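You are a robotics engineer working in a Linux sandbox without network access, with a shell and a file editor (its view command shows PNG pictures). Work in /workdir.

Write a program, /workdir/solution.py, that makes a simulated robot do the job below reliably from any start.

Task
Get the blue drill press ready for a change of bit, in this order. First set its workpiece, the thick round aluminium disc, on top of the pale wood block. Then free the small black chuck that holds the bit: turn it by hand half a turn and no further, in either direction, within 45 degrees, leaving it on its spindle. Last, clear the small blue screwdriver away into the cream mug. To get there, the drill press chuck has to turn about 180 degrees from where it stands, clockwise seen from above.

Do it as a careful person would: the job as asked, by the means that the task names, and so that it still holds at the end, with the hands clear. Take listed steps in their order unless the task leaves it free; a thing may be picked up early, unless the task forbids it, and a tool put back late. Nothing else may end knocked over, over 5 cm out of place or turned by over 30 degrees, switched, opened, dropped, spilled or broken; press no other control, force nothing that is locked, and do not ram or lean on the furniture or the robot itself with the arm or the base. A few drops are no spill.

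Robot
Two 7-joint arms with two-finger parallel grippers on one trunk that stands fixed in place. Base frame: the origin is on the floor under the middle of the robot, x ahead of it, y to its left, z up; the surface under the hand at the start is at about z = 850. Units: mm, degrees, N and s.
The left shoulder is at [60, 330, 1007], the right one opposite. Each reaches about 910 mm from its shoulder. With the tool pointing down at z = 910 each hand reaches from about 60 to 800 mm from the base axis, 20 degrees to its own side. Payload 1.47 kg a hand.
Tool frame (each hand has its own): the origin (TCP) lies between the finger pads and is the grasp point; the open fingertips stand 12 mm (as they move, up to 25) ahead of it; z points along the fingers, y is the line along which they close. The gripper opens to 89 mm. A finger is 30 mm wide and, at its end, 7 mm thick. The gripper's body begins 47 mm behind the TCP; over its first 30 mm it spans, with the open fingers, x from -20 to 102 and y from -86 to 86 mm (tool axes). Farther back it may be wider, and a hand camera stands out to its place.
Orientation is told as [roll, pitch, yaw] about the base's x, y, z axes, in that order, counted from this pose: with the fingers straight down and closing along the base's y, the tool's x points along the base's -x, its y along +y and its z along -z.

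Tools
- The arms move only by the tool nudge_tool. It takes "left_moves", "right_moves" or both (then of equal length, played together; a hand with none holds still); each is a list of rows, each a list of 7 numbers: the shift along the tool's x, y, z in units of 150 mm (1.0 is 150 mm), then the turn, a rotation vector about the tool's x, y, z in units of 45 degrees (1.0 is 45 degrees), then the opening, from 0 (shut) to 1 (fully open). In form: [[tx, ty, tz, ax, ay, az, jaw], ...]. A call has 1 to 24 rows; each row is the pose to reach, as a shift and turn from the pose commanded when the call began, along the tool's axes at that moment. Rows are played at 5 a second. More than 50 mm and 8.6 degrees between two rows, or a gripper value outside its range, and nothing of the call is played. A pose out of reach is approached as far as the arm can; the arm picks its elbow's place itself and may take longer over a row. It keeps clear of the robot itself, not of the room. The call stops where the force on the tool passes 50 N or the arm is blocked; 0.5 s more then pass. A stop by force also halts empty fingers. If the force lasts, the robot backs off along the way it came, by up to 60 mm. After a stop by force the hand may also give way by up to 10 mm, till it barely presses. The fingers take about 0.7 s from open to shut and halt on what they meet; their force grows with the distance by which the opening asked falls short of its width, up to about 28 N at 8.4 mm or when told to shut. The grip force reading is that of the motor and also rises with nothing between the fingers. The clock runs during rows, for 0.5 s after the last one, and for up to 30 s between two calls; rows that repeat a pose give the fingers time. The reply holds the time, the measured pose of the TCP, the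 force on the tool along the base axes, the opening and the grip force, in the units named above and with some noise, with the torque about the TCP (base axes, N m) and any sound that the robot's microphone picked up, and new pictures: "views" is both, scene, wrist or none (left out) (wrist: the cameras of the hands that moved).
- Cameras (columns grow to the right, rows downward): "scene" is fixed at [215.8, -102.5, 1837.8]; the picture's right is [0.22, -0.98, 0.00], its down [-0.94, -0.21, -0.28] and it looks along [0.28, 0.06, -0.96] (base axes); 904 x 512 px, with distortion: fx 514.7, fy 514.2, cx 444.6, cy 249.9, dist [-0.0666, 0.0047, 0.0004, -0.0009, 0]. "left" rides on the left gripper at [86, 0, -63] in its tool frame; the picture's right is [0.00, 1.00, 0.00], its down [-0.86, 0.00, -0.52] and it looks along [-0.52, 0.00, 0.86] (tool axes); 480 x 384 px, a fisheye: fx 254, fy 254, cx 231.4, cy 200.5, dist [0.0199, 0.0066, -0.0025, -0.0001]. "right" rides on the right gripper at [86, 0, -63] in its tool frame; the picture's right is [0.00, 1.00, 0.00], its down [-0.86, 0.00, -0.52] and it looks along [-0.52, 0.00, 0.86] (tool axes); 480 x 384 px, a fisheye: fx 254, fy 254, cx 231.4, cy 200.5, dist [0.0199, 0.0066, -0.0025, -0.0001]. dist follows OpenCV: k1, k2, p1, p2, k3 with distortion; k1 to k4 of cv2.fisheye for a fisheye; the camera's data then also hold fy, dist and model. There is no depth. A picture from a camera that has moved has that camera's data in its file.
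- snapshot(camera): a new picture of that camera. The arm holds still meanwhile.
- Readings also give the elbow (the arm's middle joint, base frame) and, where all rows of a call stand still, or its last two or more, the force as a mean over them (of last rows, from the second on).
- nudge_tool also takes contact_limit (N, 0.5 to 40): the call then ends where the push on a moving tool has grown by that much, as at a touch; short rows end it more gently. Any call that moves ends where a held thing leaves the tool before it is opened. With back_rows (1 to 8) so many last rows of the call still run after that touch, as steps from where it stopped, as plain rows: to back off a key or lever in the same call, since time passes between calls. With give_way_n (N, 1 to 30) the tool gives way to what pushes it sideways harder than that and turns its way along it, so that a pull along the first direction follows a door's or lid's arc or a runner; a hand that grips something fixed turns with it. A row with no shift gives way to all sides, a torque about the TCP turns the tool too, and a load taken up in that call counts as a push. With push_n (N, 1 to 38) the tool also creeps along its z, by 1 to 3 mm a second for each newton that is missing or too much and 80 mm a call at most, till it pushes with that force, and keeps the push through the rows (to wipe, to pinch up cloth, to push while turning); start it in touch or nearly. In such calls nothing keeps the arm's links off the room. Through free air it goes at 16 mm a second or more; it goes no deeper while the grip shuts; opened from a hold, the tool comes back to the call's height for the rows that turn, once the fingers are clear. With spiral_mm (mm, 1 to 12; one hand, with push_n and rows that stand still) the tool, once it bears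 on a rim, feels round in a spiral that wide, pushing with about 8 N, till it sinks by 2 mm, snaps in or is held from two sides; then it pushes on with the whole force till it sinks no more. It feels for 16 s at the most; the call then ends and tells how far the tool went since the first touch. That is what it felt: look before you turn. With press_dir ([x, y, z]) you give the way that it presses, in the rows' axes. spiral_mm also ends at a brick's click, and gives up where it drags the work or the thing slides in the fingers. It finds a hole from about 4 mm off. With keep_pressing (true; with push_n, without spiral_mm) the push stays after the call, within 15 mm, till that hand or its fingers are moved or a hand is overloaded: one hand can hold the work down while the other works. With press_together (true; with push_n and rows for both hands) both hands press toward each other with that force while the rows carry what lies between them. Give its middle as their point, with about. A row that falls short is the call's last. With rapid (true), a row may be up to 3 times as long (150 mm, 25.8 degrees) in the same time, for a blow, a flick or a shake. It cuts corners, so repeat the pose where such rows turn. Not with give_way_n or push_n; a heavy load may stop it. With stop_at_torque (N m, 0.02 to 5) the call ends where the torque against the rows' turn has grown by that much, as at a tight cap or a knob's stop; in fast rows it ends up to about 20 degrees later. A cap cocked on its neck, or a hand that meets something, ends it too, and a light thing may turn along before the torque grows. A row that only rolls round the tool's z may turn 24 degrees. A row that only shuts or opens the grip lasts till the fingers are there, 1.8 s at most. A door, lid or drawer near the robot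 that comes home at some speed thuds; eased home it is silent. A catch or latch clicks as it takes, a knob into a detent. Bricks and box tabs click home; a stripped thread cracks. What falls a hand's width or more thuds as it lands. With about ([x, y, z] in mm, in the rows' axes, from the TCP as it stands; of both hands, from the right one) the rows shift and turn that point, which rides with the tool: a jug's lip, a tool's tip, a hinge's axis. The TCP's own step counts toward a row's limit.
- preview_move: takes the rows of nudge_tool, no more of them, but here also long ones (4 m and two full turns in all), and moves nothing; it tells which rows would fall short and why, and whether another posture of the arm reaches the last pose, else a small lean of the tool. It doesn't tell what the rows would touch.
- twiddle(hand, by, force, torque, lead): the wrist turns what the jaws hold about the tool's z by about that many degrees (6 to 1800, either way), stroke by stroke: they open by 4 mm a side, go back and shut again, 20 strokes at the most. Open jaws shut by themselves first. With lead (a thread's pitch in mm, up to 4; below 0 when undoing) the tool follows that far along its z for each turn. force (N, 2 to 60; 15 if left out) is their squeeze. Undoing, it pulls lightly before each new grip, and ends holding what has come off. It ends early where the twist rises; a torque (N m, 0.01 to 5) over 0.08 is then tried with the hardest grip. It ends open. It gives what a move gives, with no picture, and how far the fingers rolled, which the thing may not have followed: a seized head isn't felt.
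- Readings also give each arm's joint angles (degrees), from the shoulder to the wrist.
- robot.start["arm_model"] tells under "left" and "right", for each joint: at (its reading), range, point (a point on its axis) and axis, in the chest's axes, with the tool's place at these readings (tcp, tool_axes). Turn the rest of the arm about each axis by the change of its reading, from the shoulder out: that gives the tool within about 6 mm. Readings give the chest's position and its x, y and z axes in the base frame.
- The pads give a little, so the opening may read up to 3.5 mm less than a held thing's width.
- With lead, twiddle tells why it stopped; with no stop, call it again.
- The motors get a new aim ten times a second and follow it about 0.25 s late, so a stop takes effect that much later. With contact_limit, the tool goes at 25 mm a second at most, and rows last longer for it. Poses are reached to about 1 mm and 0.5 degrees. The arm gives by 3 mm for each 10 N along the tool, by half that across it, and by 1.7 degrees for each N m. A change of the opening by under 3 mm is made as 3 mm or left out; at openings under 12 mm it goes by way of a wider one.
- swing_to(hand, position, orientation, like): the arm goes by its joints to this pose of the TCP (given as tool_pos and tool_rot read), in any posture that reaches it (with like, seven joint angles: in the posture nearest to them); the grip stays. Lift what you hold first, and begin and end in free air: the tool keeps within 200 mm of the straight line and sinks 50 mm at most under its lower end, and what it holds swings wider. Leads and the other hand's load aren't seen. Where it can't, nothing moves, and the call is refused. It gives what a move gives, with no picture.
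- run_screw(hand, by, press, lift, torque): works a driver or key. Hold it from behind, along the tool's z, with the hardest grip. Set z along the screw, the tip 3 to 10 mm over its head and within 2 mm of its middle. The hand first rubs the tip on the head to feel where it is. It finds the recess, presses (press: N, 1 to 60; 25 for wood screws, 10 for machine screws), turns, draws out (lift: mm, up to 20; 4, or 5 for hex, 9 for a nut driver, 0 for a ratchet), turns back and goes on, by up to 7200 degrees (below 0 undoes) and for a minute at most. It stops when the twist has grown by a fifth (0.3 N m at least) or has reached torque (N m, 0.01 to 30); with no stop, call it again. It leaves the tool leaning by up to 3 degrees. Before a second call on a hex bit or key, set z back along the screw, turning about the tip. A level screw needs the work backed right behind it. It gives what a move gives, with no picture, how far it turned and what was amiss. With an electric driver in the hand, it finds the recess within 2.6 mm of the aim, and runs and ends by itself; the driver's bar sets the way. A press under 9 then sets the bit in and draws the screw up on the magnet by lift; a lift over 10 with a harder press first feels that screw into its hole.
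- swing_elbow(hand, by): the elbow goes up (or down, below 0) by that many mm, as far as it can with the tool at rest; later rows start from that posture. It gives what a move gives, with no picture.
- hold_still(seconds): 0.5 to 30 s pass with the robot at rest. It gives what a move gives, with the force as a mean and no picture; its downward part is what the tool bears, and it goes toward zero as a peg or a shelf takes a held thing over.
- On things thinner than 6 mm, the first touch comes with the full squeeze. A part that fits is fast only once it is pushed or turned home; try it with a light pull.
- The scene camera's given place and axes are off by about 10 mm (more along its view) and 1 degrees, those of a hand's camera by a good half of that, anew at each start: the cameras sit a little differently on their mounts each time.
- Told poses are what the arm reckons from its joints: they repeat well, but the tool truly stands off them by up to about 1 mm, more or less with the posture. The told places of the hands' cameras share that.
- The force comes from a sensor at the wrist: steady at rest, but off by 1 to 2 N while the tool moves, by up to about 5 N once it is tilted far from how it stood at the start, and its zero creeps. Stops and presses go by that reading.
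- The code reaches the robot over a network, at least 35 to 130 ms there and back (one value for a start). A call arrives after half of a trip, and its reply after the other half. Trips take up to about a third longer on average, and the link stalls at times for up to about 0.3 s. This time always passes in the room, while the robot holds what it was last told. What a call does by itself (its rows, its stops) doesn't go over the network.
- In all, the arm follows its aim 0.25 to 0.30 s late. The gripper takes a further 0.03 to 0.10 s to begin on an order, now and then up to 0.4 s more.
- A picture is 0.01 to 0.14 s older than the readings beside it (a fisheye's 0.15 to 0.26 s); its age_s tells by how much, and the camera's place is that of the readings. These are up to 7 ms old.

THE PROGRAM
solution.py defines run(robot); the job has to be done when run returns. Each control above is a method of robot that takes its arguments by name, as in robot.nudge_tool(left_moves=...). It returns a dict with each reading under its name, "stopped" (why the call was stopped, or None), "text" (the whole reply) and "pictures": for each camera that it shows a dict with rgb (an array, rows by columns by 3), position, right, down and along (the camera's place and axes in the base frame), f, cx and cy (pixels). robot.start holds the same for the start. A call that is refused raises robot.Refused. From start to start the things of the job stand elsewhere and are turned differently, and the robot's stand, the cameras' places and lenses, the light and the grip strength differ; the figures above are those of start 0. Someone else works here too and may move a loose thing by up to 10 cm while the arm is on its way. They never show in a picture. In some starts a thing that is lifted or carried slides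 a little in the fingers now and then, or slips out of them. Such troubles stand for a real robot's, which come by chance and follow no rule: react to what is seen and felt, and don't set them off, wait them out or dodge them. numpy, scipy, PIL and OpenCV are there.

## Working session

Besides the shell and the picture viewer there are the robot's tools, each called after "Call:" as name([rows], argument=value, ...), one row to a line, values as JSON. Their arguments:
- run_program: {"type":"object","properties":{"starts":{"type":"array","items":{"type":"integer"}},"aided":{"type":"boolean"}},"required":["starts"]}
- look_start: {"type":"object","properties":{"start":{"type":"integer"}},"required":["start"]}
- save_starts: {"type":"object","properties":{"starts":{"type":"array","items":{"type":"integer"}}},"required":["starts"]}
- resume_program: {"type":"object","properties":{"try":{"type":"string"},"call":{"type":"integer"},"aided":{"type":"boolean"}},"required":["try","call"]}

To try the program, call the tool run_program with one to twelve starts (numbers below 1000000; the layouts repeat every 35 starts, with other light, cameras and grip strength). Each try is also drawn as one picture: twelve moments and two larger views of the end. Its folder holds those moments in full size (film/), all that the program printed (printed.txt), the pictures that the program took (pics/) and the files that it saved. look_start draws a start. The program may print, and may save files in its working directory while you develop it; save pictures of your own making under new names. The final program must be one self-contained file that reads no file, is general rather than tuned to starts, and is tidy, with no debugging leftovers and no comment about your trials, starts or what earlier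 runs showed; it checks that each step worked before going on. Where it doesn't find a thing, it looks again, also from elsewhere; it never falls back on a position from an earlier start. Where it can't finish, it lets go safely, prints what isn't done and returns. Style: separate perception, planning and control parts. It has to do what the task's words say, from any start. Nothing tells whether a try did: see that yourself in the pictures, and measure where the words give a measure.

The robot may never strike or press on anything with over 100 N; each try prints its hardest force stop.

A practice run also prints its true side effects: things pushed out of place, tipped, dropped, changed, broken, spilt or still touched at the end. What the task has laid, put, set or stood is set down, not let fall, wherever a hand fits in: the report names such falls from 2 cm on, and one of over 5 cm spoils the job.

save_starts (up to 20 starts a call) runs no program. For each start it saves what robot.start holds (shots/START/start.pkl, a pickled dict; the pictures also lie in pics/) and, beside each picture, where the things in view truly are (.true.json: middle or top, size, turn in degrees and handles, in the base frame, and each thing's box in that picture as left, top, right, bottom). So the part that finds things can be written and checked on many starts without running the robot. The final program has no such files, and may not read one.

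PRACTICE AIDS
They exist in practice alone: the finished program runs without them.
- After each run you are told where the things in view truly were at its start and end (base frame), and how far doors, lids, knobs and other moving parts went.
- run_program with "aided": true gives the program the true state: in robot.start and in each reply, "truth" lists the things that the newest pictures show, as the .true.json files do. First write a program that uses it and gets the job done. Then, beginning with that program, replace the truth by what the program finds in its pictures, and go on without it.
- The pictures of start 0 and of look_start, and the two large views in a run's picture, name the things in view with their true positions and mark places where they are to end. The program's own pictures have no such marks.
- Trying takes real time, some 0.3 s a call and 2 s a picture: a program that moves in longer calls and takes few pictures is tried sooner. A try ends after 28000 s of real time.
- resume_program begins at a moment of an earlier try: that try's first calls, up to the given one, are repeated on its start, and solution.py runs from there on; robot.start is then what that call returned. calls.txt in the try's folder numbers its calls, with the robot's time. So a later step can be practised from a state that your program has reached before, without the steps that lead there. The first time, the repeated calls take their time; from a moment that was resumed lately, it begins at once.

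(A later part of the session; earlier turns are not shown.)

```bash
cd /workdir; cat src/40_perception.py
```

```text
# ======================================================================================================================
# Perception
# ======================================================================================================================

# A tint is log brightness, log red over green and log blue over green, each counted from the wood of the bench.
USUAL_BENCH = np.array([4.72, 0.2, -0.35])
PAINTS = {  # tint and its spread
    "teal": ((-0.15, -0.42, 0.45), (0.7, 0.18, 0.18)),
    "red": ((-0.8, 1.35, 0.1), (0.8, 0.5, 0.4)),
    "black": ((-1.6, -0.2, 0.3), (0.7, 0.5, 0.5)),
    "blue": ((-0.5, -0.7, 1.1), (0.9, 0.45, 0.33)),
    "cream": ((0.35, -0.11, 0.14), (0.55, 0.12, 0.14)),
    "pale wood": ((0.25, -0.04, -0.02), (0.45, 0.12, 0.12)),
    "aluminium": ((0.05, -0.08, 0.22), (0.6, 0.13, 0.13)),
}
CAMERAS = (*HANDS, "scene")
FISHEYE_FIELD = np.radians(61)


def likeness(tints, paint):
    middle, spread_of = np.array(paint, np.float32)
    return np.exp(-0.5 * (((tints - middle) / spread_of) ** 2).sum(axis=-1))


def mean_of_seen(values, axis, least=1):
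    """The mean of the values that are not NaN; with fewer than the least count, the missing ones count as zero."""
    return np.nansum(values, axis=axis) / np.maximum(np.isfinite(values).sum(axis=axis), least)


def looked_up(image, pixels):
    rows = np.resize(pixels.astype(np.float32), (pixels.size // 2048 + 1, 1024, 2))
    values = cv2.remap(image, rows, None, cv2.INTER_LINEAR, borderValue=(np.nan,) * 3)
    return values.reshape(-1, image.shape[2])[:pixels.size // 2].reshape(*pixels.shape[:-1], image.shape[2])


@dataclass(eq=False)
class Camera:
    """What is learnt about a camera: how it sits off its told mount (shift, turn), and its colour cast."""
    doubt: np.ndarray
    mount: np.ndarray = field(default_factory=lambda: np.zeros(6))
    bench: np.ndarray = field(default_factory=USUAL_BENCH.copy)


class View:
    """A picture as tints, NaN where the robot hides the room."""

    def __init__(self, camera, picture, robot_balls):
        axes = np.column_stack([picture[name] for name in ("right", "down", "along")])
        self.camera, self.told = camera, frame(picture["position"], Rotation.from_matrix(axes).as_matrix())
        self.focal = np.array([picture["f"], picture.get("fy", picture["f"])])
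        self.centre = np.array([picture["cx"], picture["cy"]])
        self.bend, self.fisheye = np.array(picture.get("dist", np.zeros(5))), picture.get("model") == "fisheye"
        logs = np.log(cv2.GaussianBlur(picture["rgb"].astype(np.float32), (0, 0), 0.7) + 6)
        self.image = np.dstack([logs.mean(axis=2), logs[..., 0] - logs[..., 1], logs[..., 2] - logs[..., 1]])
        self.image[self._covered(robot_balls)] = np.nan

    @property
    def pose(self):
        return self.told @ frame(self.camera.mount[:3], turn(self.camera.mount[3:]))

    @property
    def eye(self):
        return self.pose[:3, 3]

    def pixel_size(self, points):
        return norm(points - self.eye) / self.focal[0]

    def project(self, points, field_angle=FISHEYE_FIELD):
        x, y, z = np.moveaxis(moved(inverse(self.pose), points), -1, 0)
        k, off_axis = self.bend, np.hypot(x, y) + 1e-9
        angle = np.arctan2(off_axis, z)
        if self.fisheye:
            scale = angle * np.polyval([*k[3::-1], 1], angle ** 2) / off_axis
            u, v = x * scale, y * scale
        else:
            x, y = x / np.maximum(z, 1), y / np.maximum(z, 1)
            r2 = x * x + y * y
            scale = np.polyval([k[4], k[1], k[0], 1], r2) + 2 * (k[2] * y + k[3] * x)
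            u, v = x * scale + k[3] * r2, y * scale + k[2] * r2
        return np.where(angle[..., None] < field_angle, np.stack([u, v], axis=-1) * self.focal + self.centre, -1e4)

    def tints(self, points):
        return looked_up(self.image, self.project(points)) - self.camera.bench.astype(np.float32)

    def edge_image(self):
        edges = edge_field(cv2.GaussianBlur(self.image, (5, 5), 1) * EDGE_WEIGHTS * 1.5)
        return np.dstack([edges.real, edges.imag]).astype(np.float32)

    def edge_strength(self, points, normals):
        """From 1, where a plain edge runs across the normal, to -1, where one runs along it."""
        pixels, middle = self.project(points), points.mean(axis=(0, 1))
        across = unit(self.project(middle + normals, 3.0) - self.project(middle, 3.0))
        doubled = (across[:, 1] + 1j * across[:, 0]) ** 2
        return dot(looked_up(self.edge_image, pixels), np.column_stack([doubled.real, doubled.imag]))

    def _covered(self, balls):
        mask = np.zeros(self.image.shape[:2], np.uint8)
        ring = np.linspace(0, 2 * np.pi, 12, endpoint=False)[:, None]
        for *centre, radius in balls:
            sight = centre - self.eye
            if norm(sight) > radius + 5 and sight @ self.pose[:3, 2] > 0.2 * norm(sight):
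                u = unit(np.cross(sight, self.pose[:3, 0]))
                rim = (u * np.cos(ring) + np.cross(unit(sight), u) * np.sin(ring)) / np.sqrt(1 - (radius / norm(sight)) ** 2)
                pixels = self.project(centre + rim * radius, np.radians(120 if self.fisheye else 75))
                if (pixels > -1e4).all():
                    cv2.fillConvexPoly(mask, pixels.round().astype(np.int32), 1)
        return mask > 0

    def in_sight(self, points, things):
        """Which points no thing stands in front of."""
        rays = points[:, None] + unit(self.eye - points)[:, None] * (2.5 + np.arange(45) ** 1.55)[:, None]
        short_of_eye = norm(rays - points[:, None]) < norm(self.eye - points)[:, None]
        clear = np.ones(len(points), bool)
        for thing in things:
            clear &= ~((thing.distance(rays, 1.0) < -0.3) & short_of_eye).any(axis=1)
        return clear


# ---- Fitting shapes to the edges in pictures ----

EDGE_WEIGHTS = np.array([1.0, 2.0, 2.0], np.float32)
FAINT_EDGE = 0.07


@dataclass
class Edges:
    """A thing's outline in one view: how far, in pixels, the picture's edges lie off it, and how plain they are."""
    view: View
    thing: Thing
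    points: np.ndarray
    normals: np.ndarray
    offsets: np.ndarray
    plainness: np.ndarray

    @property
    def slack(self):
        return np.hypot(0.7, 0.5 / self.view.pixel_size(self.points))

    @property
    def matches(self):
        return (np.abs(self.offsets) < 2 * self.slack) * self.plainness


def outline(view, thing, things):
    """The points of a thing's outline that no thing hides from the view, their normals and their solids' colours."""
    eye, step = moved(inverse(thing.pose), view.eye), max(2.0, 3.5 * view.pixel_size(thing.position))
    parts = [(solid.colour, *solid.outline(eye, step)) for solid in thing.solids if solid.colour]
    colours = np.concatenate([[colour] * len(points) for colour, points, _ in parts])
    points = moved(thing.pose, np.concatenate([part[1] for part in parts]))
    normals = np.concatenate([part[2] for part in parts]) @ thing.pose[:3, :3].T
    seen = view.in_sight(points, things)
    return points[seen], normals[seen], colours[seen]


def find_edges(view, thing, things, reach):
    """Looks across the outline for the nearest plain edge, up to a reach in mm."""
    points, normals, colours = outline(view, thing, things)
    half = int(np.clip(reach / view.pixel_size(thing.position), 3, 30))
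    steps = np.arange(-half - 3, half + 4)
    tints = view.tints(points[:, None] + (normals * view.pixel_size(points)[:, None])[:, None] * steps[:, None])
    seen = np.isfinite(tints[:, half:half + 7]).all(axis=(1, 2))
    points, normals, colours, tints = points[seen], normals[seen], colours[seen], tints[seen]

    change = np.nan_to_num(norm((tints[:, 3:-1] - tints[:, 1:-3]) * EDGE_WEIGHTS))
    before, here, after = change[:, :-2], change[:, 1:-1], change[:, 2:]
    plainness = (here >= np.maximum(before, after)) * here ** 2 / (here ** 2 + FAINT_EDGE ** 2)
    for colour in set(colours) & set(PAINTS):
        alike = np.nan_to_num(likeness(tints[colours == colour], PAINTS[colour]), nan=0.5)
        plainness[colours == colour] *= np.clip(2 * (alike[:, 1:-5] - alike[:, 5:-1]), 0, 1)
    best = np.arange(len(points)), (plainness * np.exp(-(steps[3:-3] / half) ** 2)).argmax(axis=1)
    fraction = (after - before)[best] / (2 * (2 * here - before - after)[best] + 1e-6)
    return Edges(view, thing, points, normals, best[1] - half + np.clip(fraction, -0.5, 0.5), plainness[best])


def fit(things, views, others, reaches, cameras=(), doubt=(10, 10, 0.05, 0.01, 0.01, 10)):
    """Moves things, and the mounts of the given cameras, until the outlines lie on the edges in the views."""
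    things, cameras = list(things), list(cameras)
    firmness = np.concatenate([doubt] * len(things) + [camera.doubt for camera in cameras]) ** -2.0
    state = np.concatenate([np.zeros(6 * len(things))] + [camera.mount for camera in cameras])
    for reach in reaches:
        rows, offsets, slacks, weights, spans = [], [], [], [], []
        for (index, thing), view in itertools.product(enumerate(things), views):
            edges = find_edges(view, thing, things + others, reach)
            pixel, axes = view.pixel_size(edges.points), view.pose[:3, :3]
            slopes = np.zeros((len(pixel), len(things) + len(cameras), 6))
            slopes[:, index] = np.hstack([edges.normals, np.radians(np.cross(edges.points - thing.position, edges.normals))])
            if view.camera in cameras:
                lever = np.radians(np.cross(edges.points - view.eye, edges.normals))
                slopes[:, len(things) + cameras.index(view.camera)] = -np.hstack([edges.normals @ axes, lever @ axes])
            rows.append(slopes.reshape(len(pixel), len(state)) / pixel[:, None])
            offsets.append(edges.offsets)
            slacks.append(edges.slack)
            weights.append(edges.plainness / edges.slack ** 2 / 4)
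            spans.append(np.maximum(reach / pixel / 3, edges.slack))
        rows, offsets, slacks, weights, spans = map(np.concatenate, (rows, offsets, slacks, weights, spans))
        step = np.zeros(len(state))
        for narrowing in (2, 1, 1, 0.5, 0.5):
            trusted = rows.T * weights / (1 + ((offsets - rows @ step) / np.maximum(spans * narrowing, slacks)) ** 2)
            step = np.linalg.solve(trusted @ rows + np.diag(firmness), trusted @ offsets - firmness * state)
        state += step
        for index, (thing, change) in enumerate(zip(things, step.reshape(-1, 6))):
            things[index] = thing.at(frame(thing.position + change[:3], turn(change[3:]) @ thing.pose[:3, :3]))
        for camera, mount in zip(cameras, state.reshape(-1, 6)[len(things):]):
            camera.mount = mount.copy()
    return things


# ---- Searching ----

def grid(*ranges):
    return np.stack(np.meshgrid(*ranges, indexing="ij"), axis=-1)


def search_press(views, around, reach, step):
    """The pose of the press that puts its painted parts on their colours best, and how well, from 0 to 1."""
    table = grid((-65, -20, 25), (-70, -50, 50, 70), [PRESS_TABLE - 3]).reshape(-1, 3)
    head = grid((-25, 20, 70), (-28, 28), (265, 330)).reshape(-1, 3)
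    handle = grid((-138, -118, -98), [-75], [190]).reshape(-1, 3)
    beside = np.array([(-105, y, 0) for y in (-60, 0, 60)] + [(x, y, 0) for x in (-70, 10) for y in (-110, 110)])
    places = grid(*(np.arange(-span, span + 1, step) for span in reach), [0]).reshape(-1, 3) + around
    best = (0.0, None)
    for yaw in np.arange(-24, 25, np.clip(step / 2, 3, 8)):
        def painted(points, colour):
            points = places[:, None] + moved(upright((0, 0, 0), yaw), points)
            return mean_of_seen(np.hstack([likeness(view.tints(points), PAINTS[colour]) for view in views]), 1, 3)

        score = (painted(table, "teal") + painted(head, "teal") + painted(handle, "red") - painted(beside, "teal")) / 3
        if score.max() > best[0]:
            best = (score.max(), upright(places[score.argmax()], yaw))
    return best


@dataclass
class Rest:
    """A way in which a loose thing lies on a level support, and the face by which it shows from above."""
    shape: Thing
    pose: np.ndarray
    face_height: float
    paint: tuple
    least_score: float
    yaws: range = range(1)
    plain: bool = False


RESTS = (
    Rest(BLOCK, frame(), BLOCK_SIZE[2] - 1, PAINTS["pale wood"], 0.36, range(0, 180, 5)),
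    Rest(MUG, frame(), MUG_HEIGHT - 1, PAINTS["cream"], 0.28),
    Rest(DISC, frame(EZ * DISC_HEIGHT / 2), DISC_HEIGHT - 1, PAINTS["aluminium"], 0.36, plain=True),
    Rest(DRIVER, frame(EZ * HANDLE_WIDTH / 2), HANDLE_WIDTH / 2, PAINTS["blue"], 0.28, range(0, 180, 10)),
)
CELL = 2.0


def edge_field(image):
    """Edges as complex numbers: their length tells how plain, their angle is twice the edge's direction."""
    across, along = np.gradient(image, axis=(0, 1))
    tensor = ((across + 1j * along) ** 2).sum(axis=-1)
    return tensor * (1 / (np.abs(tensor) + (FAINT_EDGE / 2) ** 2))


def correlated(image, kernel):
    return cv2.filter2D(image.astype(np.float32), -1, kernel.astype(np.float32), borderType=cv2.BORDER_CONSTANT)


def search_plane(rest, views, centre, reach):
    """Likely places of a thing that rests at the centre's height, with scores, the best first.

    The views are laid on the plane of its face and compared with the face's edges and paint."""
    cells = centre + grid(*(np.arange(-span, span, CELL) for span in reach), [rest.face_height])[:, :, 0]
    edges, alike = [], []
    for view in views:
        tints = view.tints(cells)
        tints[unit(view.eye - cells)[..., 2] < 0.25] = np.nan
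        edges.append(edge_field(tints * EDGE_WEIGHTS))
        alike.append(likeness(tints, rest.paint))
    edges, roughness, alike = (mean_of_seen(np.array(maps), 0) for maps in (edges, np.abs(edges), alike))
    patch = grid(*[np.arange(-45, 46) * CELL] * 2, [rest.face_height])[:, :, 0]
    scores = []
    for yaw in rest.yaws:
        local = moved(inverse(upright((0, 0, 0), yaw) @ rest.pose), patch)
        face = np.clip(0.5 - rest.shape.solids[0].distance(local) / CELL, 0, 1)
        border = edge_field(ndimage.gaussian_filter(face, 0.6)[..., None] / 8)
        on_edges = (correlated(edges.real, border.real) + correlated(edges.imag, border.imag)) / np.abs(border).sum()
        scores.append(np.maximum(on_edges, 0) * correlated(alike, face) / face.sum())
    best, yaws = np.max(scores, axis=0), np.array(rest.yaws)[np.argmax(scores, axis=0)]
    if rest.plain:
        best *= np.minimum(1, 1.25 - ndimage.uniform_filter(roughness, 11))
    peaks = (best == ndimage.maximum_filter(best, 15)) & (best > rest.least_score)
    found = [(score, rest.shape.at(upright(cell - EZ * rest.face_height, yaw) @ rest.pose))
             for score, cell, yaw in zip(best[peaks], cells[peaks], yaws[peaks])]
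    return sorted(found, key=lambda pair: -pair[0])


def search_shifts(thing, views, others):
    """Level shifts of a thing by up to about 100 mm, with how much speaks for its outline there, the best first."""
    fine, tiles = grid(*[np.arange(-20, 21, 2.5)] * 2, [0])[:, :, 0], np.arange(-2, 3) * 42.5
    evidence = np.zeros((len(tiles), len(fine), len(tiles), len(fine)))
    for view, (i, x), (j, y) in itertools.product(views, enumerate(tiles), enumerate(tiles)):
        there = thing.at(shifted(thing.pose, (x, y, 0)))
        points, normals, _ = (part[::2] for part in outline(view, there, [there] + others))
        evidence[i, :, j] += np.nansum(view.edge_strength(points + fine[:, :, None], normals) - 0.2, axis=-1)
    evidence = evidence.reshape(len(tiles) * len(fine), -1)
    peaks = np.argwhere((evidence == ndimage.maximum_filter(evidence, 9)) & (evidence > 0))
    found = [(evidence[i, j], thing.at(shifted(thing.pose, (2.5 * i - 105, 2.5 * j - 105, 0)))) for i, j in peaks]
    return sorted(found, key=lambda pair: -pair[0])


def align(view, things):
    """Shifts a camera's mount roughly to where the outlines of things at known places show best."""
    shifts = grid(*[np.arange(-60, 61, 2.0)] * 2, [0])[:, :, 0]
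    outlines = [outline(view, thing, things) for thing in things]
    evidence = sum(np.nansum(view.edge_strength(points + shifts[:, :, None], normals), axis=-1) for points, normals, _ in outlines)
    view.camera.mount[:3] -= shifts.reshape(-1, 3)[evidence.argmax()] @ view.told[:3, :3]


def shaft_plainness(driver, views, others):
    """How plainly a thin line runs on from the handle where the shaft should be."""
    shaft = grid(np.linspace(HANDLE_LENGTH / 2 + 8, DRIVER_TIP[0] - 6, 12), [0], [0]).reshape(-1, 3)
    shaft, total = moved(driver.pose, shaft), 0.0
    for view in views:
        across = unit(np.cross(driver.pose[:3, 0], view.eye - shaft[6]))
        flank = 2 + 1.5 * view.pixel_size(shaft[6])
        offsets = grid(np.linspace(-2, 2, 9), (-flank, 0, flank)).sum(axis=-1)
        tints = view.tints(shaft[:, None, None] + offsets[..., None] * across)
        tints = tints[np.isfinite(tints).all(axis=(1, 2, 3)) & view.in_sight(shaft, others)]
        if len(tints) > 5:
            left, right = (np.median(tints[:, :, 1] - tints[:, :, side], axis=0) * EDGE_WEIGHTS for side in (0, 2))
            total += np.sqrt(np.maximum(dot(left, right), 0)).max()
    return total


def handle_plainness(mug, views, others):
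    """How plainly the loop of the mug's handle stands out from what lies to both sides of it."""
    angles = np.radians(np.linspace(-60, 70, 10))[:, None]
    loop = moved(mug.pose, EX * (39 + 33 * np.cos(angles)) + EZ * (55 + 27 * np.sin(angles)))
    along = (EZ * np.cos(angles) - EX * np.sin(angles)) @ mug.pose[:3, :3].T
    contrasts = []
    for view in views:
        across = unit(np.cross(along, view.eye - loop)) * 11
        on, left, right = (view.tints(loop + by) for by in (0, across, -across))
        contrast = np.sqrt(np.clip(dot((on - left) * EDGE_WEIGHTS, (on - right) * EDGE_WEIGHTS), 0, 0.1))
        contrasts.append(np.where(view.in_sight(loop, others), contrast * likeness(on, PAINTS["cream"]), np.nan))
    return mean_of_seen(np.array(contrasts), None, 10)


def turned_right(thing, views, others):
    """Settles what the outline leaves open: which way the screwdriver points, and where the mug's handle is."""
    if thing.name == DRIVER.name:
        return max((thing.at(thing.pose @ upright((0, 0, 0), yaw)) for yaw in (0, 180)),
                   key=lambda driver: shaft_plainness(driver, views, others))
    if thing.name == MUG.name:
        return max((thing.at(upright(thing.position, yaw)) for yaw in range(0, 360, 8)),
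                   key=lambda mug: handle_plainness(mug, views, others + [replace(thing, solids=thing.solids[:1])]))
    return thing


def handle_in_mug(mug, views):
    """How well the views show the screwdriver's handle where it would be with the tip in the mug, from 0 to 1."""
    spots = grid(*[np.arange(-32, 33, 4)] * 2, [0]).reshape(-1, 3)
    spots = mug.position + spots[norm(spots) < 33]
    tips, mouths = spots[::3, None] + EZ * MUG_FLOOR, spots[None] + EZ * MUG_HEIGHT
    handles = tips[:, :, None] + unit(mouths - tips)[:, :, None] * (SHAFT_LENGTH + np.linspace(35, 64, 6))[:, None]
    alike = np.concatenate([likeness(view.tints(handles), PAINTS["blue"]) for view in views], axis=-1)
    return mean_of_seen(alike, -1, 5).max()


class Clutter:
    """Whatever else stands on the bench: space that is dark in all views, or, low down, unlike the bench in all."""
    CELL = 8.0

    def __init__(self, views, press, known):
        self.corner = press.position + (-320, -240, 6)
        cells = self.corner + grid(range(62), range(112), range(44)) * self.CELL
        seen = dark = strange = 0
        for view in views:
            tints = view.tints(cells)
            seen += np.isfinite(tints[..., 0])
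            dark += (tints[..., 0] < -0.6) & (norm(tints[..., 1:] - PAINTS["black"][0][1:]) < 0.27)
            strange += norm(tints[..., 1:]) > 0.2
        filled = (dark >= 3) & (dark >= 0.8 * seen)
        filled[..., :2] |= ((strange >= 2) & (strange >= 0.8 * seen))[..., :2]
        for thing in known:
            filled[filled] = thing.distance(cells[filled]) > 25
        labels = ndimage.label(filled, np.ones((3, 3, 3)))[0]
        filled &= np.bincount(labels.ravel())[labels] > np.where(np.arange(44) < 2, 1, 25)
        filled = np.maximum.accumulate(filled[..., ::-1], axis=2)[..., ::-1]
        self.gaps = (ndimage.distance_transform_edt(~filled) - 1) * self.CELL

    def distance(self, points):
        places = (points - self.corner) / self.CELL
        inside = np.clip(places, 0, np.array(self.gaps.shape) - 1)
        gaps = ndimage.map_coordinates(self.gaps, np.moveaxis(inside, -1, 0), order=1)
        return np.where((places == inside).all(axis=-1), gaps, np.hypot(np.maximum(gaps, 0), norm(places - inside) * self.CELL))


# ---- Keeping track ----

@dataclass
class Sighting:
    """A thing as fitted to some views: the length of its outline in sight, in points, and the share found there."""
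    thing: Thing
    points: int
    match: float

    @property
    def in_view(self):
        return self.points >= 16

    @property
    def sure(self):
        return self.in_view and self.match > 0.6

    @property
    def gone(self):
        return self.in_view and self.match < 0.4


def sighting(guess, views, others, reaches=(8, 4, 2, 2)):
    thing, = fit([guess], views, others, reaches, doubt=(10, 10, 0.4, 0.01, 0.01, 10))
    matches = np.concatenate([find_edges(view, thing, [thing] + others, 2).matches for view in views])
    level = shifted(thing.pose, EZ * (guess.position[2] - thing.position[2]))
    return Sighting(thing.at(level), len(matches), mean_of_seen(matches, 0))


class Scene:
    """Where the things are, as the cameras tell. For a lost thing, it keeps the place to begin looking at."""

    def __init__(self, body):
        self.body = body
        self.cameras = {name: Camera(np.repeat((5, 0.6), 3) * (2 if name == "scene" else 1)) for name in CAMERAS}
        self.press, self.clutter = None, None
        self.things, self.lost = {}, {}
        self.driver_stowed = False

    def view(self, camera, load=NO_LOAD):
        picture = self.body.picture(camera)
        balls = [load + (0, 0, 0, 5)]
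        for hand, arm in self.body.arms.items():
            centres, radii = arm.link_balls(self.body.joints(hand))
            own = np.concatenate([finger_balls(self.body.opening(hand)), palm_balls(self.body.opening(hand))])
            balls += [np.column_stack([centres[0], radii + 10]), moved_balls(self.body.pose(hand), own) + (0, 0, 0, 4)]
        return View(self.cameras[camera], picture, np.concatenate(balls))

    def others(self, name):
        return [self.press] + [thing for thing in self.things.values() if thing.name != name]

    def spot_press(self, views):
        """Finds the press roughly, by its colours, anywhere within the arms' reach."""
        score, pose = search_press(views, np.array([750, 0, BENCH_Z]), (300, 450), 15)
        self.press = PRESS.at(pose) if score > 0.5 else None

    def take_stock(self, hand_views, overview):
        """Measures the cameras and all things together, in the hands' views from several sides and the scene camera's."""
        views, cameras = [*hand_views, overview], self.cameras.values()
        bench = moved(self.press.pose, grid(range(-300, -100, 15), range(-200, 400, 15), [0]).reshape(-1, 3))
        for camera in cameras:
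            tints = np.concatenate([view.tints(bench) for view in views if view.camera is camera])
            camera.mount = np.zeros(6)
            if np.isfinite(tints[:, 0]).sum() > 100:
                camera.bench = camera.bench + np.nanmedian(tints, axis=0)
        pose = search_press(hand_views, self.press.position, (48, 48), 6)[1]
        self.press, = fit([PRESS.at(pose)], hand_views, [], (35, 25, 15, 8, 5, 3), cameras)
        if not sighting(self.press, hand_views, [], ()).sure:
            self.press = None
            raise Trouble("the drill press does not show clearly")
        self.things, self.lost = {}, {rest.shape.name: None for rest in RESTS}
        self.search(hand_views)
        align(overview, self.others(None))
        self.search(views)
        if self.lost:
            raise Trouble(f"no {' and no '.join(self.lost)} is seen")
        self.press, *things = fit(self.others(None), views, [], (12, 8, 5, 3, 3), cameras)
        self.things = {thing.name: thing for thing in things}
        self.clutter = Clutter(views, self.press, [self.press, *things])

    def update(self, views, target=None):
        """Checks the things against new views, the target closely, and searches for those that are lost."""
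        for name in list(self.things):
            self._follow(name, views, name == target)
        if DRIVER.name in self.lost and MUG.name in self.things and handle_in_mug(self.things[MUG.name], views) > 0.5:
            self.things.pop(DRIVER.name, None)
            del self.lost[DRIVER.name]
            self.driver_stowed = True
        self.search(views)

    def search(self, views):
        for name in list(self.lost):
            self._search(name, views)

    def _follow(self, name, views, closely):
        known, others = self.things[name], self.others(name)
        there = sighting(known, views, others)
        if closely or there.gone:
            shifts = search_shifts(known, views, others)
            stayed = max((evidence for evidence, thing in shifts if norm(thing.position - known.position) < 8), default=0)
            rival, guess = shifts[0] if shifts else (0, known)
            if rival > 1.4 * stayed + 8 and (seen := sighting(guess, views, others)).sure:
                self._note(seen.thing)
            elif there.sure or there.in_view and not there.gone and stayed > 0.7 * rival:
                self._note(there.thing if there.sure else known)
            elif there.in_view:
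                self.lost[name] = known.position

    def _note(self, thing):
        self.things[thing.name] = thing
        self.lost.pop(thing.name, None)

    def _search(self, name, views):
        """Searches round the place where the thing stood, or else the whole bench, on all that may bear it."""
        known, others, candidates = self.things.get(name), self.others(name), []
        centre, reach = (known.position, (200, 200)) if known else (self.press.position + (-110, 120, 0), (320, 470))
        supports = [(self.press, PRESS_TABLE), (self.things.get(BLOCK.name), BLOCK_SIZE[2])]
        supports = [(thing, height) for thing, height in supports if thing and thing.name != name]
        for rest, level in itertools.product(RESTS, [0] + [height for _, height in supports]):
            if rest.shape.name == name:
                for score, guess in search_plane(rest, views, np.array([*centre[:2], BENCH_Z + level]), reach):
                    under = np.array([[*guess.position[:2], BENCH_Z + 15]])
                    if level == max([0] + [height for thing, height in supports if thing.distance(under)[0] < 0]):
                        candidates.append((score, guess))
        for _, guess in sorted(candidates, key=lambda pair: -pair[0])[:3]:
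            if (seen := sighting(guess, views, others)).sure:
                self._note(turned_right(seen.thing, views, others))
                return

    def disc_is_on_block(self):
        x, y, z = moved(inverse(self.things[BLOCK.name].pose), self.things[DISC.name].position)
        return abs(x) < BLOCK_SIZE[0] / 2 - DISC_WIDTH / 2 and abs(y) < 12 and abs(z - BLOCK_SIZE[2] - DISC_HEIGHT / 2) < 6
```

```bash
cd /workdir; cat src/50_planning.py
```

```text
# ======================================================================================================================
# Planning
# ======================================================================================================================

TRUNK = Thing("trunk", (
    Box((-220, -450, 600), (170, 450, 750)),
    Rod((60, 330, 750), (60, 330, 1040), 75),
    Rod((60, -330, 750), (60, -330, 1040), 75),
    Box((-260, -130, 750), (-20, 130, 1800)),
))


@dataclass
class Room:
    """What the arms must not touch: things, clutter and all below a floor."""
    things: list
    clutter: object = None
    floor: float = BENCH_Z

    def distance(self, points, limit=100.0):
        result = points[..., 2] - self.floor
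        for thing in self.things:
            result = np.minimum(result, thing.distance(points, limit))
        return np.minimum(result, self.clutter.distance(points)) if self.clutter else result

    def clearance(self, poses, balls):
        """For each tool pose, the least gap between the room and the balls that ride with the tool."""
        if not len(balls):
            return np.full(len(poses), np.inf)
        return (self.distance(riding(poses, balls), 75.0) - balls[:, 3]).min(axis=1)


def load_of(name, hold):
    """The balls of a carried thing in the tool frame; hold is its pose there."""
    return moved_balls(hold, FILLING[name])


@dataclass
class Leg:
    """A straight-line motion of the tool through poses, with one opening and load."""
    poses: list
    opening: float
    load: np.ndarray = field(default_factory=lambda: NO_LOAD)


@dataclass
class Visit:
    """One way to do something: in from free air to where the fingers act, and out again."""
    way_in: Leg
    way_out: Leg
    cost: float = 0.0
    hold: np.ndarray = None
    kind: tuple = ()

    @property
    def entry(self):
        return self.way_in.poses[0]

    @property
    def spot(self):
        return self.way_in.poses[-1]

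    def carried(self, motion):
        """The same visit after its object has made a motion."""
        way_in, way_out = (replace(leg, poses=[motion @ pose for pose in leg.poses]) for leg in (self.way_in, self.way_out))
        return replace(self, way_in=way_in, way_out=way_out)


@dataclass
class Plan:
    hand: str
    visit: Visit
    first: np.ndarray
    last: np.ndarray
    cost: float


def backed(pose, by):
    return pose @ frame(-EZ * by)


def stay(pose, opening=FULL_OPENING, load=NO_LOAD, cost=0.0):
    leg = Leg([pose], opening, load)
    return Visit(leg, leg, cost)


def rest_visits(hand):
    side = 1 if hand == "left" else -1
    return [stay(frame((220, side * 600, 1200), leaning(heading, 0))) for heading in range(0, 360, 30)]


def look_visits(target, headings, tilts, distances):
    """Poses whose camera looks at a target; each list begins with the value that is liked best."""
    visits = []
    for (i, heading), (j, tilt), (k, distance) in itertools.product(*map(enumerate, (headings, tilts, distances))):
        axes = leaning(heading, tilt)
        visits.append(stay(frame(target - axes @ (CAMERA_AT + CAMERA_ALONG * distance), axes), cost=2.0 * (i + j + k)))
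    return visits


def survey_visits(press, hand, aside):
    """Three sets of looks at the hand's side of the press and of the bench, all turned aside by an angle."""
    looks = {"right": (((-170, -50, 0), 20, 0), ((-50, 0, 70), 45, 25), ((-50, 20, 70), -15, 30)),
             "left": (((-150, 220, 0), -20, 0), ((-50, 60, 70), -45, 25), ((-30, 230, 70), 15, 25))}
    side = 1 if hand == "right" else -1
    return [look_visits(moved(press.pose, np.array(target)), heading + aside + side * np.array([0, 15, -15, 30, -30]),
                        (tilt, tilt + 10, tilt - 10), (400, 440, 480, 540)) for target, heading, tilt in looks[hand]]


def search_visits(press, place):
    """Sets of looks from above: at a place from three sides, then along the bench."""
    looks = [(place, heading) for heading in (0, 55, -55)]
    looks += [(moved(press.pose, np.array([-170, y, 0])), 0) for y in (-100, 120, 340)]
    return [look_visits(target, heading + np.array([0, 15, -15, 30, -30]), (0, -15, 15), (300, 360, 430))
            for target, heading in looks]


def pinch(point, axes, width):
    """The tool pose that puts the lowest spot of the fingertips, closed to a width, at a point."""
    corner = np.array([-np.sign(round(axes[2, 0], 2)) * FINGER_WIDTH / 2, 0, fingertip_ahead(width)])
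    return frame(point - axes @ corner, axes)


def disc_picks(disc):
    """Grips across the disc, from above or leaning in under the spindle, with the camera low or high."""
    visits, lift = [], np.clip(BENCH_Z + 70 - disc.position[2], 22, 45)
    leans = ((0, 0), (25, 0), (45, 0), (50, 0), (55, 0), (45, 180), (70, 180), (76, 180))
    for heading, (tilt, spin) in itertools.product(range(-180, 180, 10), leans):
        spot = pinch(disc.position - EZ * 6, leaning(heading, tilt, spin), DISC_WIDTH)
        back = -turn(EZ * heading) @ EX * min(1, tilt)
        hold = inverse(spot) @ upright(disc.position, heading)
        way_in = Leg([shifted(spot, EZ * 70 + back * 110), shifted(backed(spot, 45), EZ * 5), spot], DISC_WIDTH + 26)
        way_out = Leg([spot, shifted(spot, EZ * 12 + back * 4), shifted(spot, EZ * 14 + back * 45),
                       shifted(spot, EZ * lift + back * 100)], DISC_WIDTH, load_of(DISC.name, hold))
        visits.append(Visit(way_in, way_out, 0.0, hold, (tilt, spin)))
    return visits


def set_downs(name, hold, width, poses, cost=0.0):
    """Visits that lower a held thing straight down into any of these poses."""
    visits = []
    for pose in poses:
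        spot = pose @ inverse(hold)
        back = backed(spot, 70)[:3, 3] - spot[:3, 3]
        way_in = Leg([shifted(spot, back * (1, 1, 0) + EZ * 45), shifted(spot, EZ * 14), spot], width, load_of(name, hold))
        way_out = Leg([spot, shifted(backed(spot, 45), EZ * 5), shifted(backed(spot, 100), EZ * 40)], width + 24)
        visits.append(Visit(way_in, way_out, cost, hold))
    return visits


def disc_places(block, hold):
    visits = []
    for along in (0, -20, 20):
        point = moved(block.pose, np.array([along, 0, BLOCK_SIZE[2] + DISC_HEIGHT / 2]))
        poses = [upright(point, heading) for heading in range(-180, 180, 10)]
        visits += set_downs(DISC.name, hold, DISC_WIDTH, poses, abs(along) / 8)
    return visits


def chuck_grip(press, heading, tilt, spin):
    """The pads' upper edges cross the spindle just under the quill, where the chuck is widest."""
    axes = leaning(heading, tilt, spin)
    edge = np.array([np.sign(axes[2, 0]) * FINGER_WIDTH / 2, 0, fingertip_ahead(CHUCK_WIDTH) - 17])
    height = CHUCK_TOP - 6 - 5 / np.tan(np.radians(tilt))
    return frame(moved(press.pose, EZ * height) - axes @ edge, axes)


def swung(pose, pivot, angle):
    """A pose turned about the upright line through a pivot."""
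    return upright(pivot, angle) @ shifted(pose, -pivot)


def chuck_visits(press):
    """Strokes round the spindle, clockwise seen from above, by one of the chuck's flats or most of one."""
    visits = []
    leans = ((50, 0), (60, 0), (70, 0), (80, 0), (90, 180))
    for heading, (tilt, spin), stroke in itertools.product(range(20, -91, -5), leans, (CHUCK_FLAT, 21)):
        spot = chuck_grip(press, yaw_of(press.pose) + heading, tilt, spin)
        arc = [swung(spot, press.position, -angle) for angle in np.linspace(0, stroke, 6)]
        way_in = Leg([backed(spot, 120), backed(spot, 45), spot], CHUCK_WIDTH + 22)
        way_out = Leg(arc + [backed(arc[-1], 45), backed(arc[-1], 120)], CHUCK_WIDTH + 22)
        visits.append(Visit(way_in, way_out, (CHUCK_FLAT - stroke) / 3, kind=(stroke,)))
    return visits


def driver_picks(driver, cramped=False):
    """Grips near the handle's end, leaning towards the tip; where it is cramped, any grip that gets it out."""
    visits = []
    leans, spots = (0, 15, 30, 45), (-22, -12)
    if cramped:
        leans, spots = (-45, -30, -15, 0, 15, 30, 45, 60), (-22, -5, 10, 25)
    for lean, spin, along in itertools.product(leans, (0, 180), spots):
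        point = moved(driver.pose, EX * (along + (6 if lean == 0 else 0))) - EZ * (HANDLE_WIDTH / 2 - 1.2)
        spot = pinch(point, leaning(yaw_of(driver.pose), lean, spin), HANDLE_WIDTH)
        hold = inverse(spot) @ driver.pose
        for aside in [np.zeros(3)] + [turn(EZ * angle) @ EX * 90 for angle in range(0, 360, 45)]:
            way = [shifted(spot, EZ * 90 + aside), shifted(spot, EZ * 30 + aside * 0.7), shifted(spot, EZ * 20), spot]
            cost = abs(lean - 20) / 30 + norm(aside) / 150 + (along + 22) / 40
            visits.append(Visit(Leg(way, HANDLE_WIDTH + (12 if cramped else 18)),
                                Leg(way[::-1], HANDLE_WIDTH, load_of(DRIVER.name, hold)), cost, hold, (lean, spin, along)))
    return visits


def free_spots(room, press, name):
    """Poses on the open bench in front of the press where a thing could lie, the roomiest first."""
    places = itertools.product(range(-280, -120, 30), range(-120, 260, 30), range(0, 360, 30))
    poses = np.array([press.pose @ upright((x, y, -SHAPES[name].solids[0].low[2]), yaw) for x, y, yaw in places])
    space = replace(room, floor=0.0).clearance(poses, FILLING[name])
    on_bench = riding(inverse(press.pose) @ poses, FILLING[name])[..., 0].min(axis=1) > -300
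    return [poses[i] for i in np.argsort(-space, kind="stable") if space[i] > 25 and on_bench[i]]


def driver_places(mug, hold):
    """The screwdriver goes tip first to the mug's floor, upright or slanting a little."""
    visits = []
    for heading, slant, off in itertools.product(range(-180, 180, 15), (-10, 0, 10, 20), (0, -8, 8)):
        ahead = turn(EZ * heading) @ EX
        axes = turn(EZ * heading) @ turn(EY * (90 + slant)) @ turn(EX * 180)
        tip = mug.position + EZ * MUG_FLOOR + ahead * (off - slant * 0.8)
        spot = frame(tip - axes @ DRIVER_TIP, axes) @ inverse(hold)
        above = shifted(spot, mug.position + EZ * (MUG_HEIGHT + 15) - tip)
        way_in = Leg([shifted(above, EZ * 5 - ahead * 70), above, shifted(spot, EZ * 14), spot],
                     HANDLE_WIDTH, load_of(DRIVER.name, hold))
        way_out = Leg([spot, backed(spot, 40), shifted(backed(spot, 90), EZ * 50)], HANDLE_WIDTH + 20)
        visits.append(Visit(way_in, way_out, abs(slant - 5) / 20 + abs(off) / 16, hold))
    return visits


class Planner:
    """Chooses among visits and postures, and finds ways between postures."""

    def __init__(self, arms, joints_of):
        self.arms, self.joints_of = arms, joints_of
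        self.shunned = {hand: [] for hand in HANDS}
        self.random = np.random.default_rng(0)

    def plans(self, room, visits, hands=HANDS, spare=0.0, keep=200):
        """All plans that do one of the visits without touching the room, the best first."""
        rated = [(self.hand_cost(room, visit, spare), visit) for visit in visits]
        rated = [pair for pair in rated if np.isfinite(pair[0])]
        plans = []
        for hand in hands:
            shoulder = self.arms[hand].points[0]
            within = [pair for pair in rated if norm(backed(pair[1].spot, 247)[:3, 3] - shoulder) < 730]
            plans += self._postures(room, hand, sorted(within, key=lambda pair: pair[0])[:keep], spare)
        return sorted(plans, key=lambda plan: plan.cost)

    @staticmethod
    def _track(leg):
        return np.array(leg.poses[:1] + sampled(leg.poses, 20, 10))

    def hand_cost(self, room, visit, spare):
        """What a visit costs the hand alone; infinite where it would touch the room."""
        cost = visit.cost
        for leg, free_end in ((visit.way_in, 0), (visit.way_out, -1)):
            track = self._track(leg)
            palm = room.clearance(track, palm_balls(leg.opening)) - spare
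            if palm.min() < 4:
                return np.inf
            tips = room.clearance(track, np.concatenate([finger_balls(leg.opening), leg.load])) - spare
            if tips.min() < -0.5 or min(tips[free_end], palm[free_end]) < 12:
                return np.inf
            cost += 20 / min(palm.min(), 30)
        return cost

    def _seeds(self, hand, entries):
        """Postures to start the search from: the present one, and elbow and wrist on either side."""
        arm = self.arms[hand]
        towards = entries[:, :2, 3] - arm.points[0, :2]
        azimuth = np.degrees(np.arctan2(towards[:, 1], towards[:, 0])) * arm.axes[0, 2]
        seeds = [np.tile(self.joints_of(hand), (len(entries), 1))]
        for swivel, (roll, bend) in itertools.product((-40, 0, 40), ((0, 70), (-90, 30), (90, 30), (-150, -40), (150, -40))):
            seed = np.tile([0.0, 10, swivel, 90, roll, bend, 0], (len(entries), 1))
            seed[:, 0] = azimuth - swivel
            miss = arm.poses(seed)[:, :3, :3].transpose(0, 2, 1) @ entries[:, :3, :3]
            sense = np.sign(arm.axes[6] @ arm.tool[:3, 2])
            seed[:, 6] = sense * np.degrees(np.arctan2(miss[:, 1, 0] - miss[:, 0, 1], miss[:, 0, 0] + miss[:, 1, 1]))
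            seeds.append(seed)
        return np.stack(seeds, axis=1)

    def _postures(self, room, hand, rated, spare, from_here=False):
        """Follows each visit with the arm as its own controller would, from several postures or the present one."""
        if not rated:
            return []
        arm = self.arms[hand]
        tracks = [np.concatenate([self._track(visit.way_in), self._track(visit.way_out)]) for _, visit in rated]
        length = max(map(len, tracks))
        tracks = np.array([track[np.minimum(np.arange(length), len(track) - 1)] for track in tracks])
        seeds = self._seeds(hand, tracks[:, 0])[:, :1 if from_here else None]
        which = np.repeat(np.arange(len(rated)), seeds.shape[1])
        first = joints = seeds.reshape(-1, 7)
        strain = np.zeros(len(which))
        for step in range(length):
            before = joints
            joints, good = arm.solve(tracks[which, step], joints, 4 if step else 25)
            if step:
                good &= np.abs(joints - before).max(axis=1) < 25
            else:
                first = joints
            limits, ease = arm.room(joints), arm.ease(joints)
            good &= (limits > 8) & (ease > 18)
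            strain = np.maximum(strain, 15 / np.minimum(limits, 30) + 60 / np.clip(ease, 1, 80))
            if step % 3 == 0 or step == length - 1:
                gap = self._arm_clearance(room, hand, joints) - spare
                good &= gap > 10
                strain = np.maximum(strain, 40 / np.clip(gap, 1, 100))
            which, first, joints, strain = which[good], first[good], joints[good], strain[good]
            if not len(which):
                return []
        here = self.joints_of(hand)
        return [Plan(hand, rated[index][1], start, end, rated[index][0] + extra + travel(here, start) / 2)
                for index, start, end, extra in zip(which, first, joints, strain)]

    def _arm_clearance(self, room, hand, joints, other_too=False):
        """The least gap between the arm's links and the room, and between the arm and the robot itself."""
        arm = self.arms[hand]
        centres, radii = arm.link_balls(joints)
        gap = (room.distance(centres) - radii).min(axis=1)
        lower, upper = arm.link_of_ball > 1, arm.link_of_ball <= 3
        gap = np.minimum(gap, (TRUNK.distance(centres[:, lower], 150) - radii[lower]).min(axis=1))
        palm = riding(arm.poses(joints), HAND_HULL)
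        gap = np.minimum(gap, (TRUNK.distance(palm, 150) - HAND_HULL[:, 3]).min(axis=1))
        gap = np.minimum(gap, gap_of_balls(palm, HAND_HULL[:, 3], centres[:, upper], radii[upper]))
        for posture in self.shunned[hand]:
            gap[np.abs(joints - posture).max(axis=1) < 10] = 0
        if other_too:
            other = self.arms[other_hand(hand)]
            others, other_radii = other.all_balls(self.joints_of(other.hand))
            gap = np.minimum(gap, gap_of_balls(*arm.all_balls(joints), others, other_radii) - 15)
        return gap

    def route(self, room, hand, start, goal, opening, load=NO_LOAD):
        """Postures from start to goal with clear straight joint motions between them, or None."""
        arm = self.arms[hand]
        balls = np.concatenate([finger_balls(opening)[::3], palm_balls(opening), load])
        ends = arm.poses(np.array([start, goal]))[:, :3, 3]

        def gaps(joints):
            poses = arm.poses(joints)
            gap = np.minimum(room.clearance(poses, balls), self._arm_clearance(room, hand, joints, True))
            if len(load):
                gap[distance_from_line(poses[:, :3, 3], *ends) > 170] = 0
            return gap

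        end_gaps = gaps(np.array([start, goal]))
        if end_gaps[1] < 5:
            return None

        def clear(joints):
            away = np.abs(joints[:, None] - [start, goal]).max(axis=2)
            return gaps(joints) > np.minimum(30, (end_gaps - 3 + 0.5 * np.maximum(away - 6, 0)).min(axis=1))

        for scatter in (15, 30, 50):
            nodes = start + self.random.random((250, 1)) * (goal - start) + self.random.normal(0, scatter, (250, 7))
            nodes = nodes[(arm.room(nodes) > 10) & (arm.ease(nodes) > 30)]
            nodes = np.concatenate([[start, goal], nodes[clear(nodes)] if len(nodes) else nodes])
            path = shortest_clear_path(nodes, travel(nodes[:, None], nodes[None]) + 0.1, clear, 2.5)
            if path is not None:
                return path
        return None

    def carry(self, room, hand, start, visit, inland):
        """Tool poses that take the load to a visit's entry low over the bench and turn it no more than needed, or None.

        The way keeps between its ends and an inland point, so that what slips falls softly and stays on the bench."""
        leg, spin = visit.way_in, turn_vector(visit.entry[:3, :3] @ start[:3, :3].T)
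        balls = np.concatenate([finger_balls(leg.opening)[::3], palm_balls(leg.opening)])
        ends = np.array([[*start[:3, 3], 0], [*visit.entry[:3, 3], 2 * norm(spin)]])
        over_things = replace(room, floor=room.floor + BLOCK_SIZE[2] - 12)

        def poses(nodes):
            result = np.tile(start, (len(nodes), 1, 1))
            result[:, :3, :3], result[:, :3, 3] = turn(nodes[:, 3:] / 2 * unit(spin)) @ start[:3, :3], nodes[:, :3]
            return result

        def gaps(nodes):
            return np.minimum(over_things.clearance(poses(nodes), balls), room.clearance(poses(nodes), leg.load) + 8)

        end_gaps = gaps(ends)

        def clear(nodes):
            return gaps(nodes) > np.minimum(22, (end_gaps - 2 + 0.1 * norm(nodes[:, None] - ends)).min(axis=1))

        corners = np.array([*ends, [*inland[:2], ends[:, 2].max() + 60, 0]])
        nodes = self.random.uniform(corners.min(axis=0), corners.max(axis=0), (300, 4))
        nodes[::2, 2] = ends[:, 2].min() + self.random.uniform(0, 30, 150)
        nodes = np.concatenate([ends, nodes[clear(nodes)]])
        height = np.maximum(riding(poses(nodes), leg.load)[..., 2].mean(axis=1) - room.floor, 50)
        path = shortest_clear_path(nodes, (norm(nodes[:, None] - nodes) + 20) * (height[:, None] + height), clear, 10)
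        if path is None:
            return None
        way = list(poses(path))
        whole = replace(visit, way_in=replace(leg, poses=way + leg.poses[1:]))
        return way[1:] if self._postures(room, hand, [(0, whole)], 0, from_here=True) else None


def travel(a, b):
    return norm((a - b) * (1, 1, 1, 1, 0.7, 0.7, 0.5)) / 50


def other_hand(hand):
    return HANDS[1 - HANDS.index(hand)]


def gap_of_balls(centres, radii, others, other_radii):
    return (norm(centres[:, :, None] - others[:, None]) - radii[:, None] - other_radii).min(axis=(1, 2))


def distance_from_line(points, a, b):
    share = np.clip((points - a) @ (b - a) / ((b - a) @ (b - a) + 1e-9), 0, 1)
    return norm(points - a - share[:, None] * (b - a))


def rest_of(way, pose):
    """The poses of a way that still lie ahead of a tool which is on it."""
    gaps = [distance_from_line(pose[None, :3, 3], a[:3, 3], b[:3, 3])[0] for a, b in zip(way, way[1:])]
    return way[int(np.argmin(gaps)) + 1:]


def shortest_clear_path(nodes, lengths, clear, step):
    """From node 0 to node 1; a link is checked only once the shortest path needs it."""
    checked = set()
    for _ in range(250):
        previous = dijkstra(lengths, indices=0, return_predecessors=True)[1]
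        if previous[1] < 0:
            return None
        path = [1]
        while path[0] != 0:
            path.insert(0, previous[path[0]])
        for a, b in zip(path, path[1:]):
            count = int(np.abs(nodes[a] - nodes[b]).max() / step) + 2
            if (a, b) not in checked and not clear(np.linspace(nodes[a], nodes[b], count)).all():
                lengths[a, b] = lengths[b, a] = np.inf
                break
            checked.add((a, b))
        else:
            return nodes[path]
    return None
```

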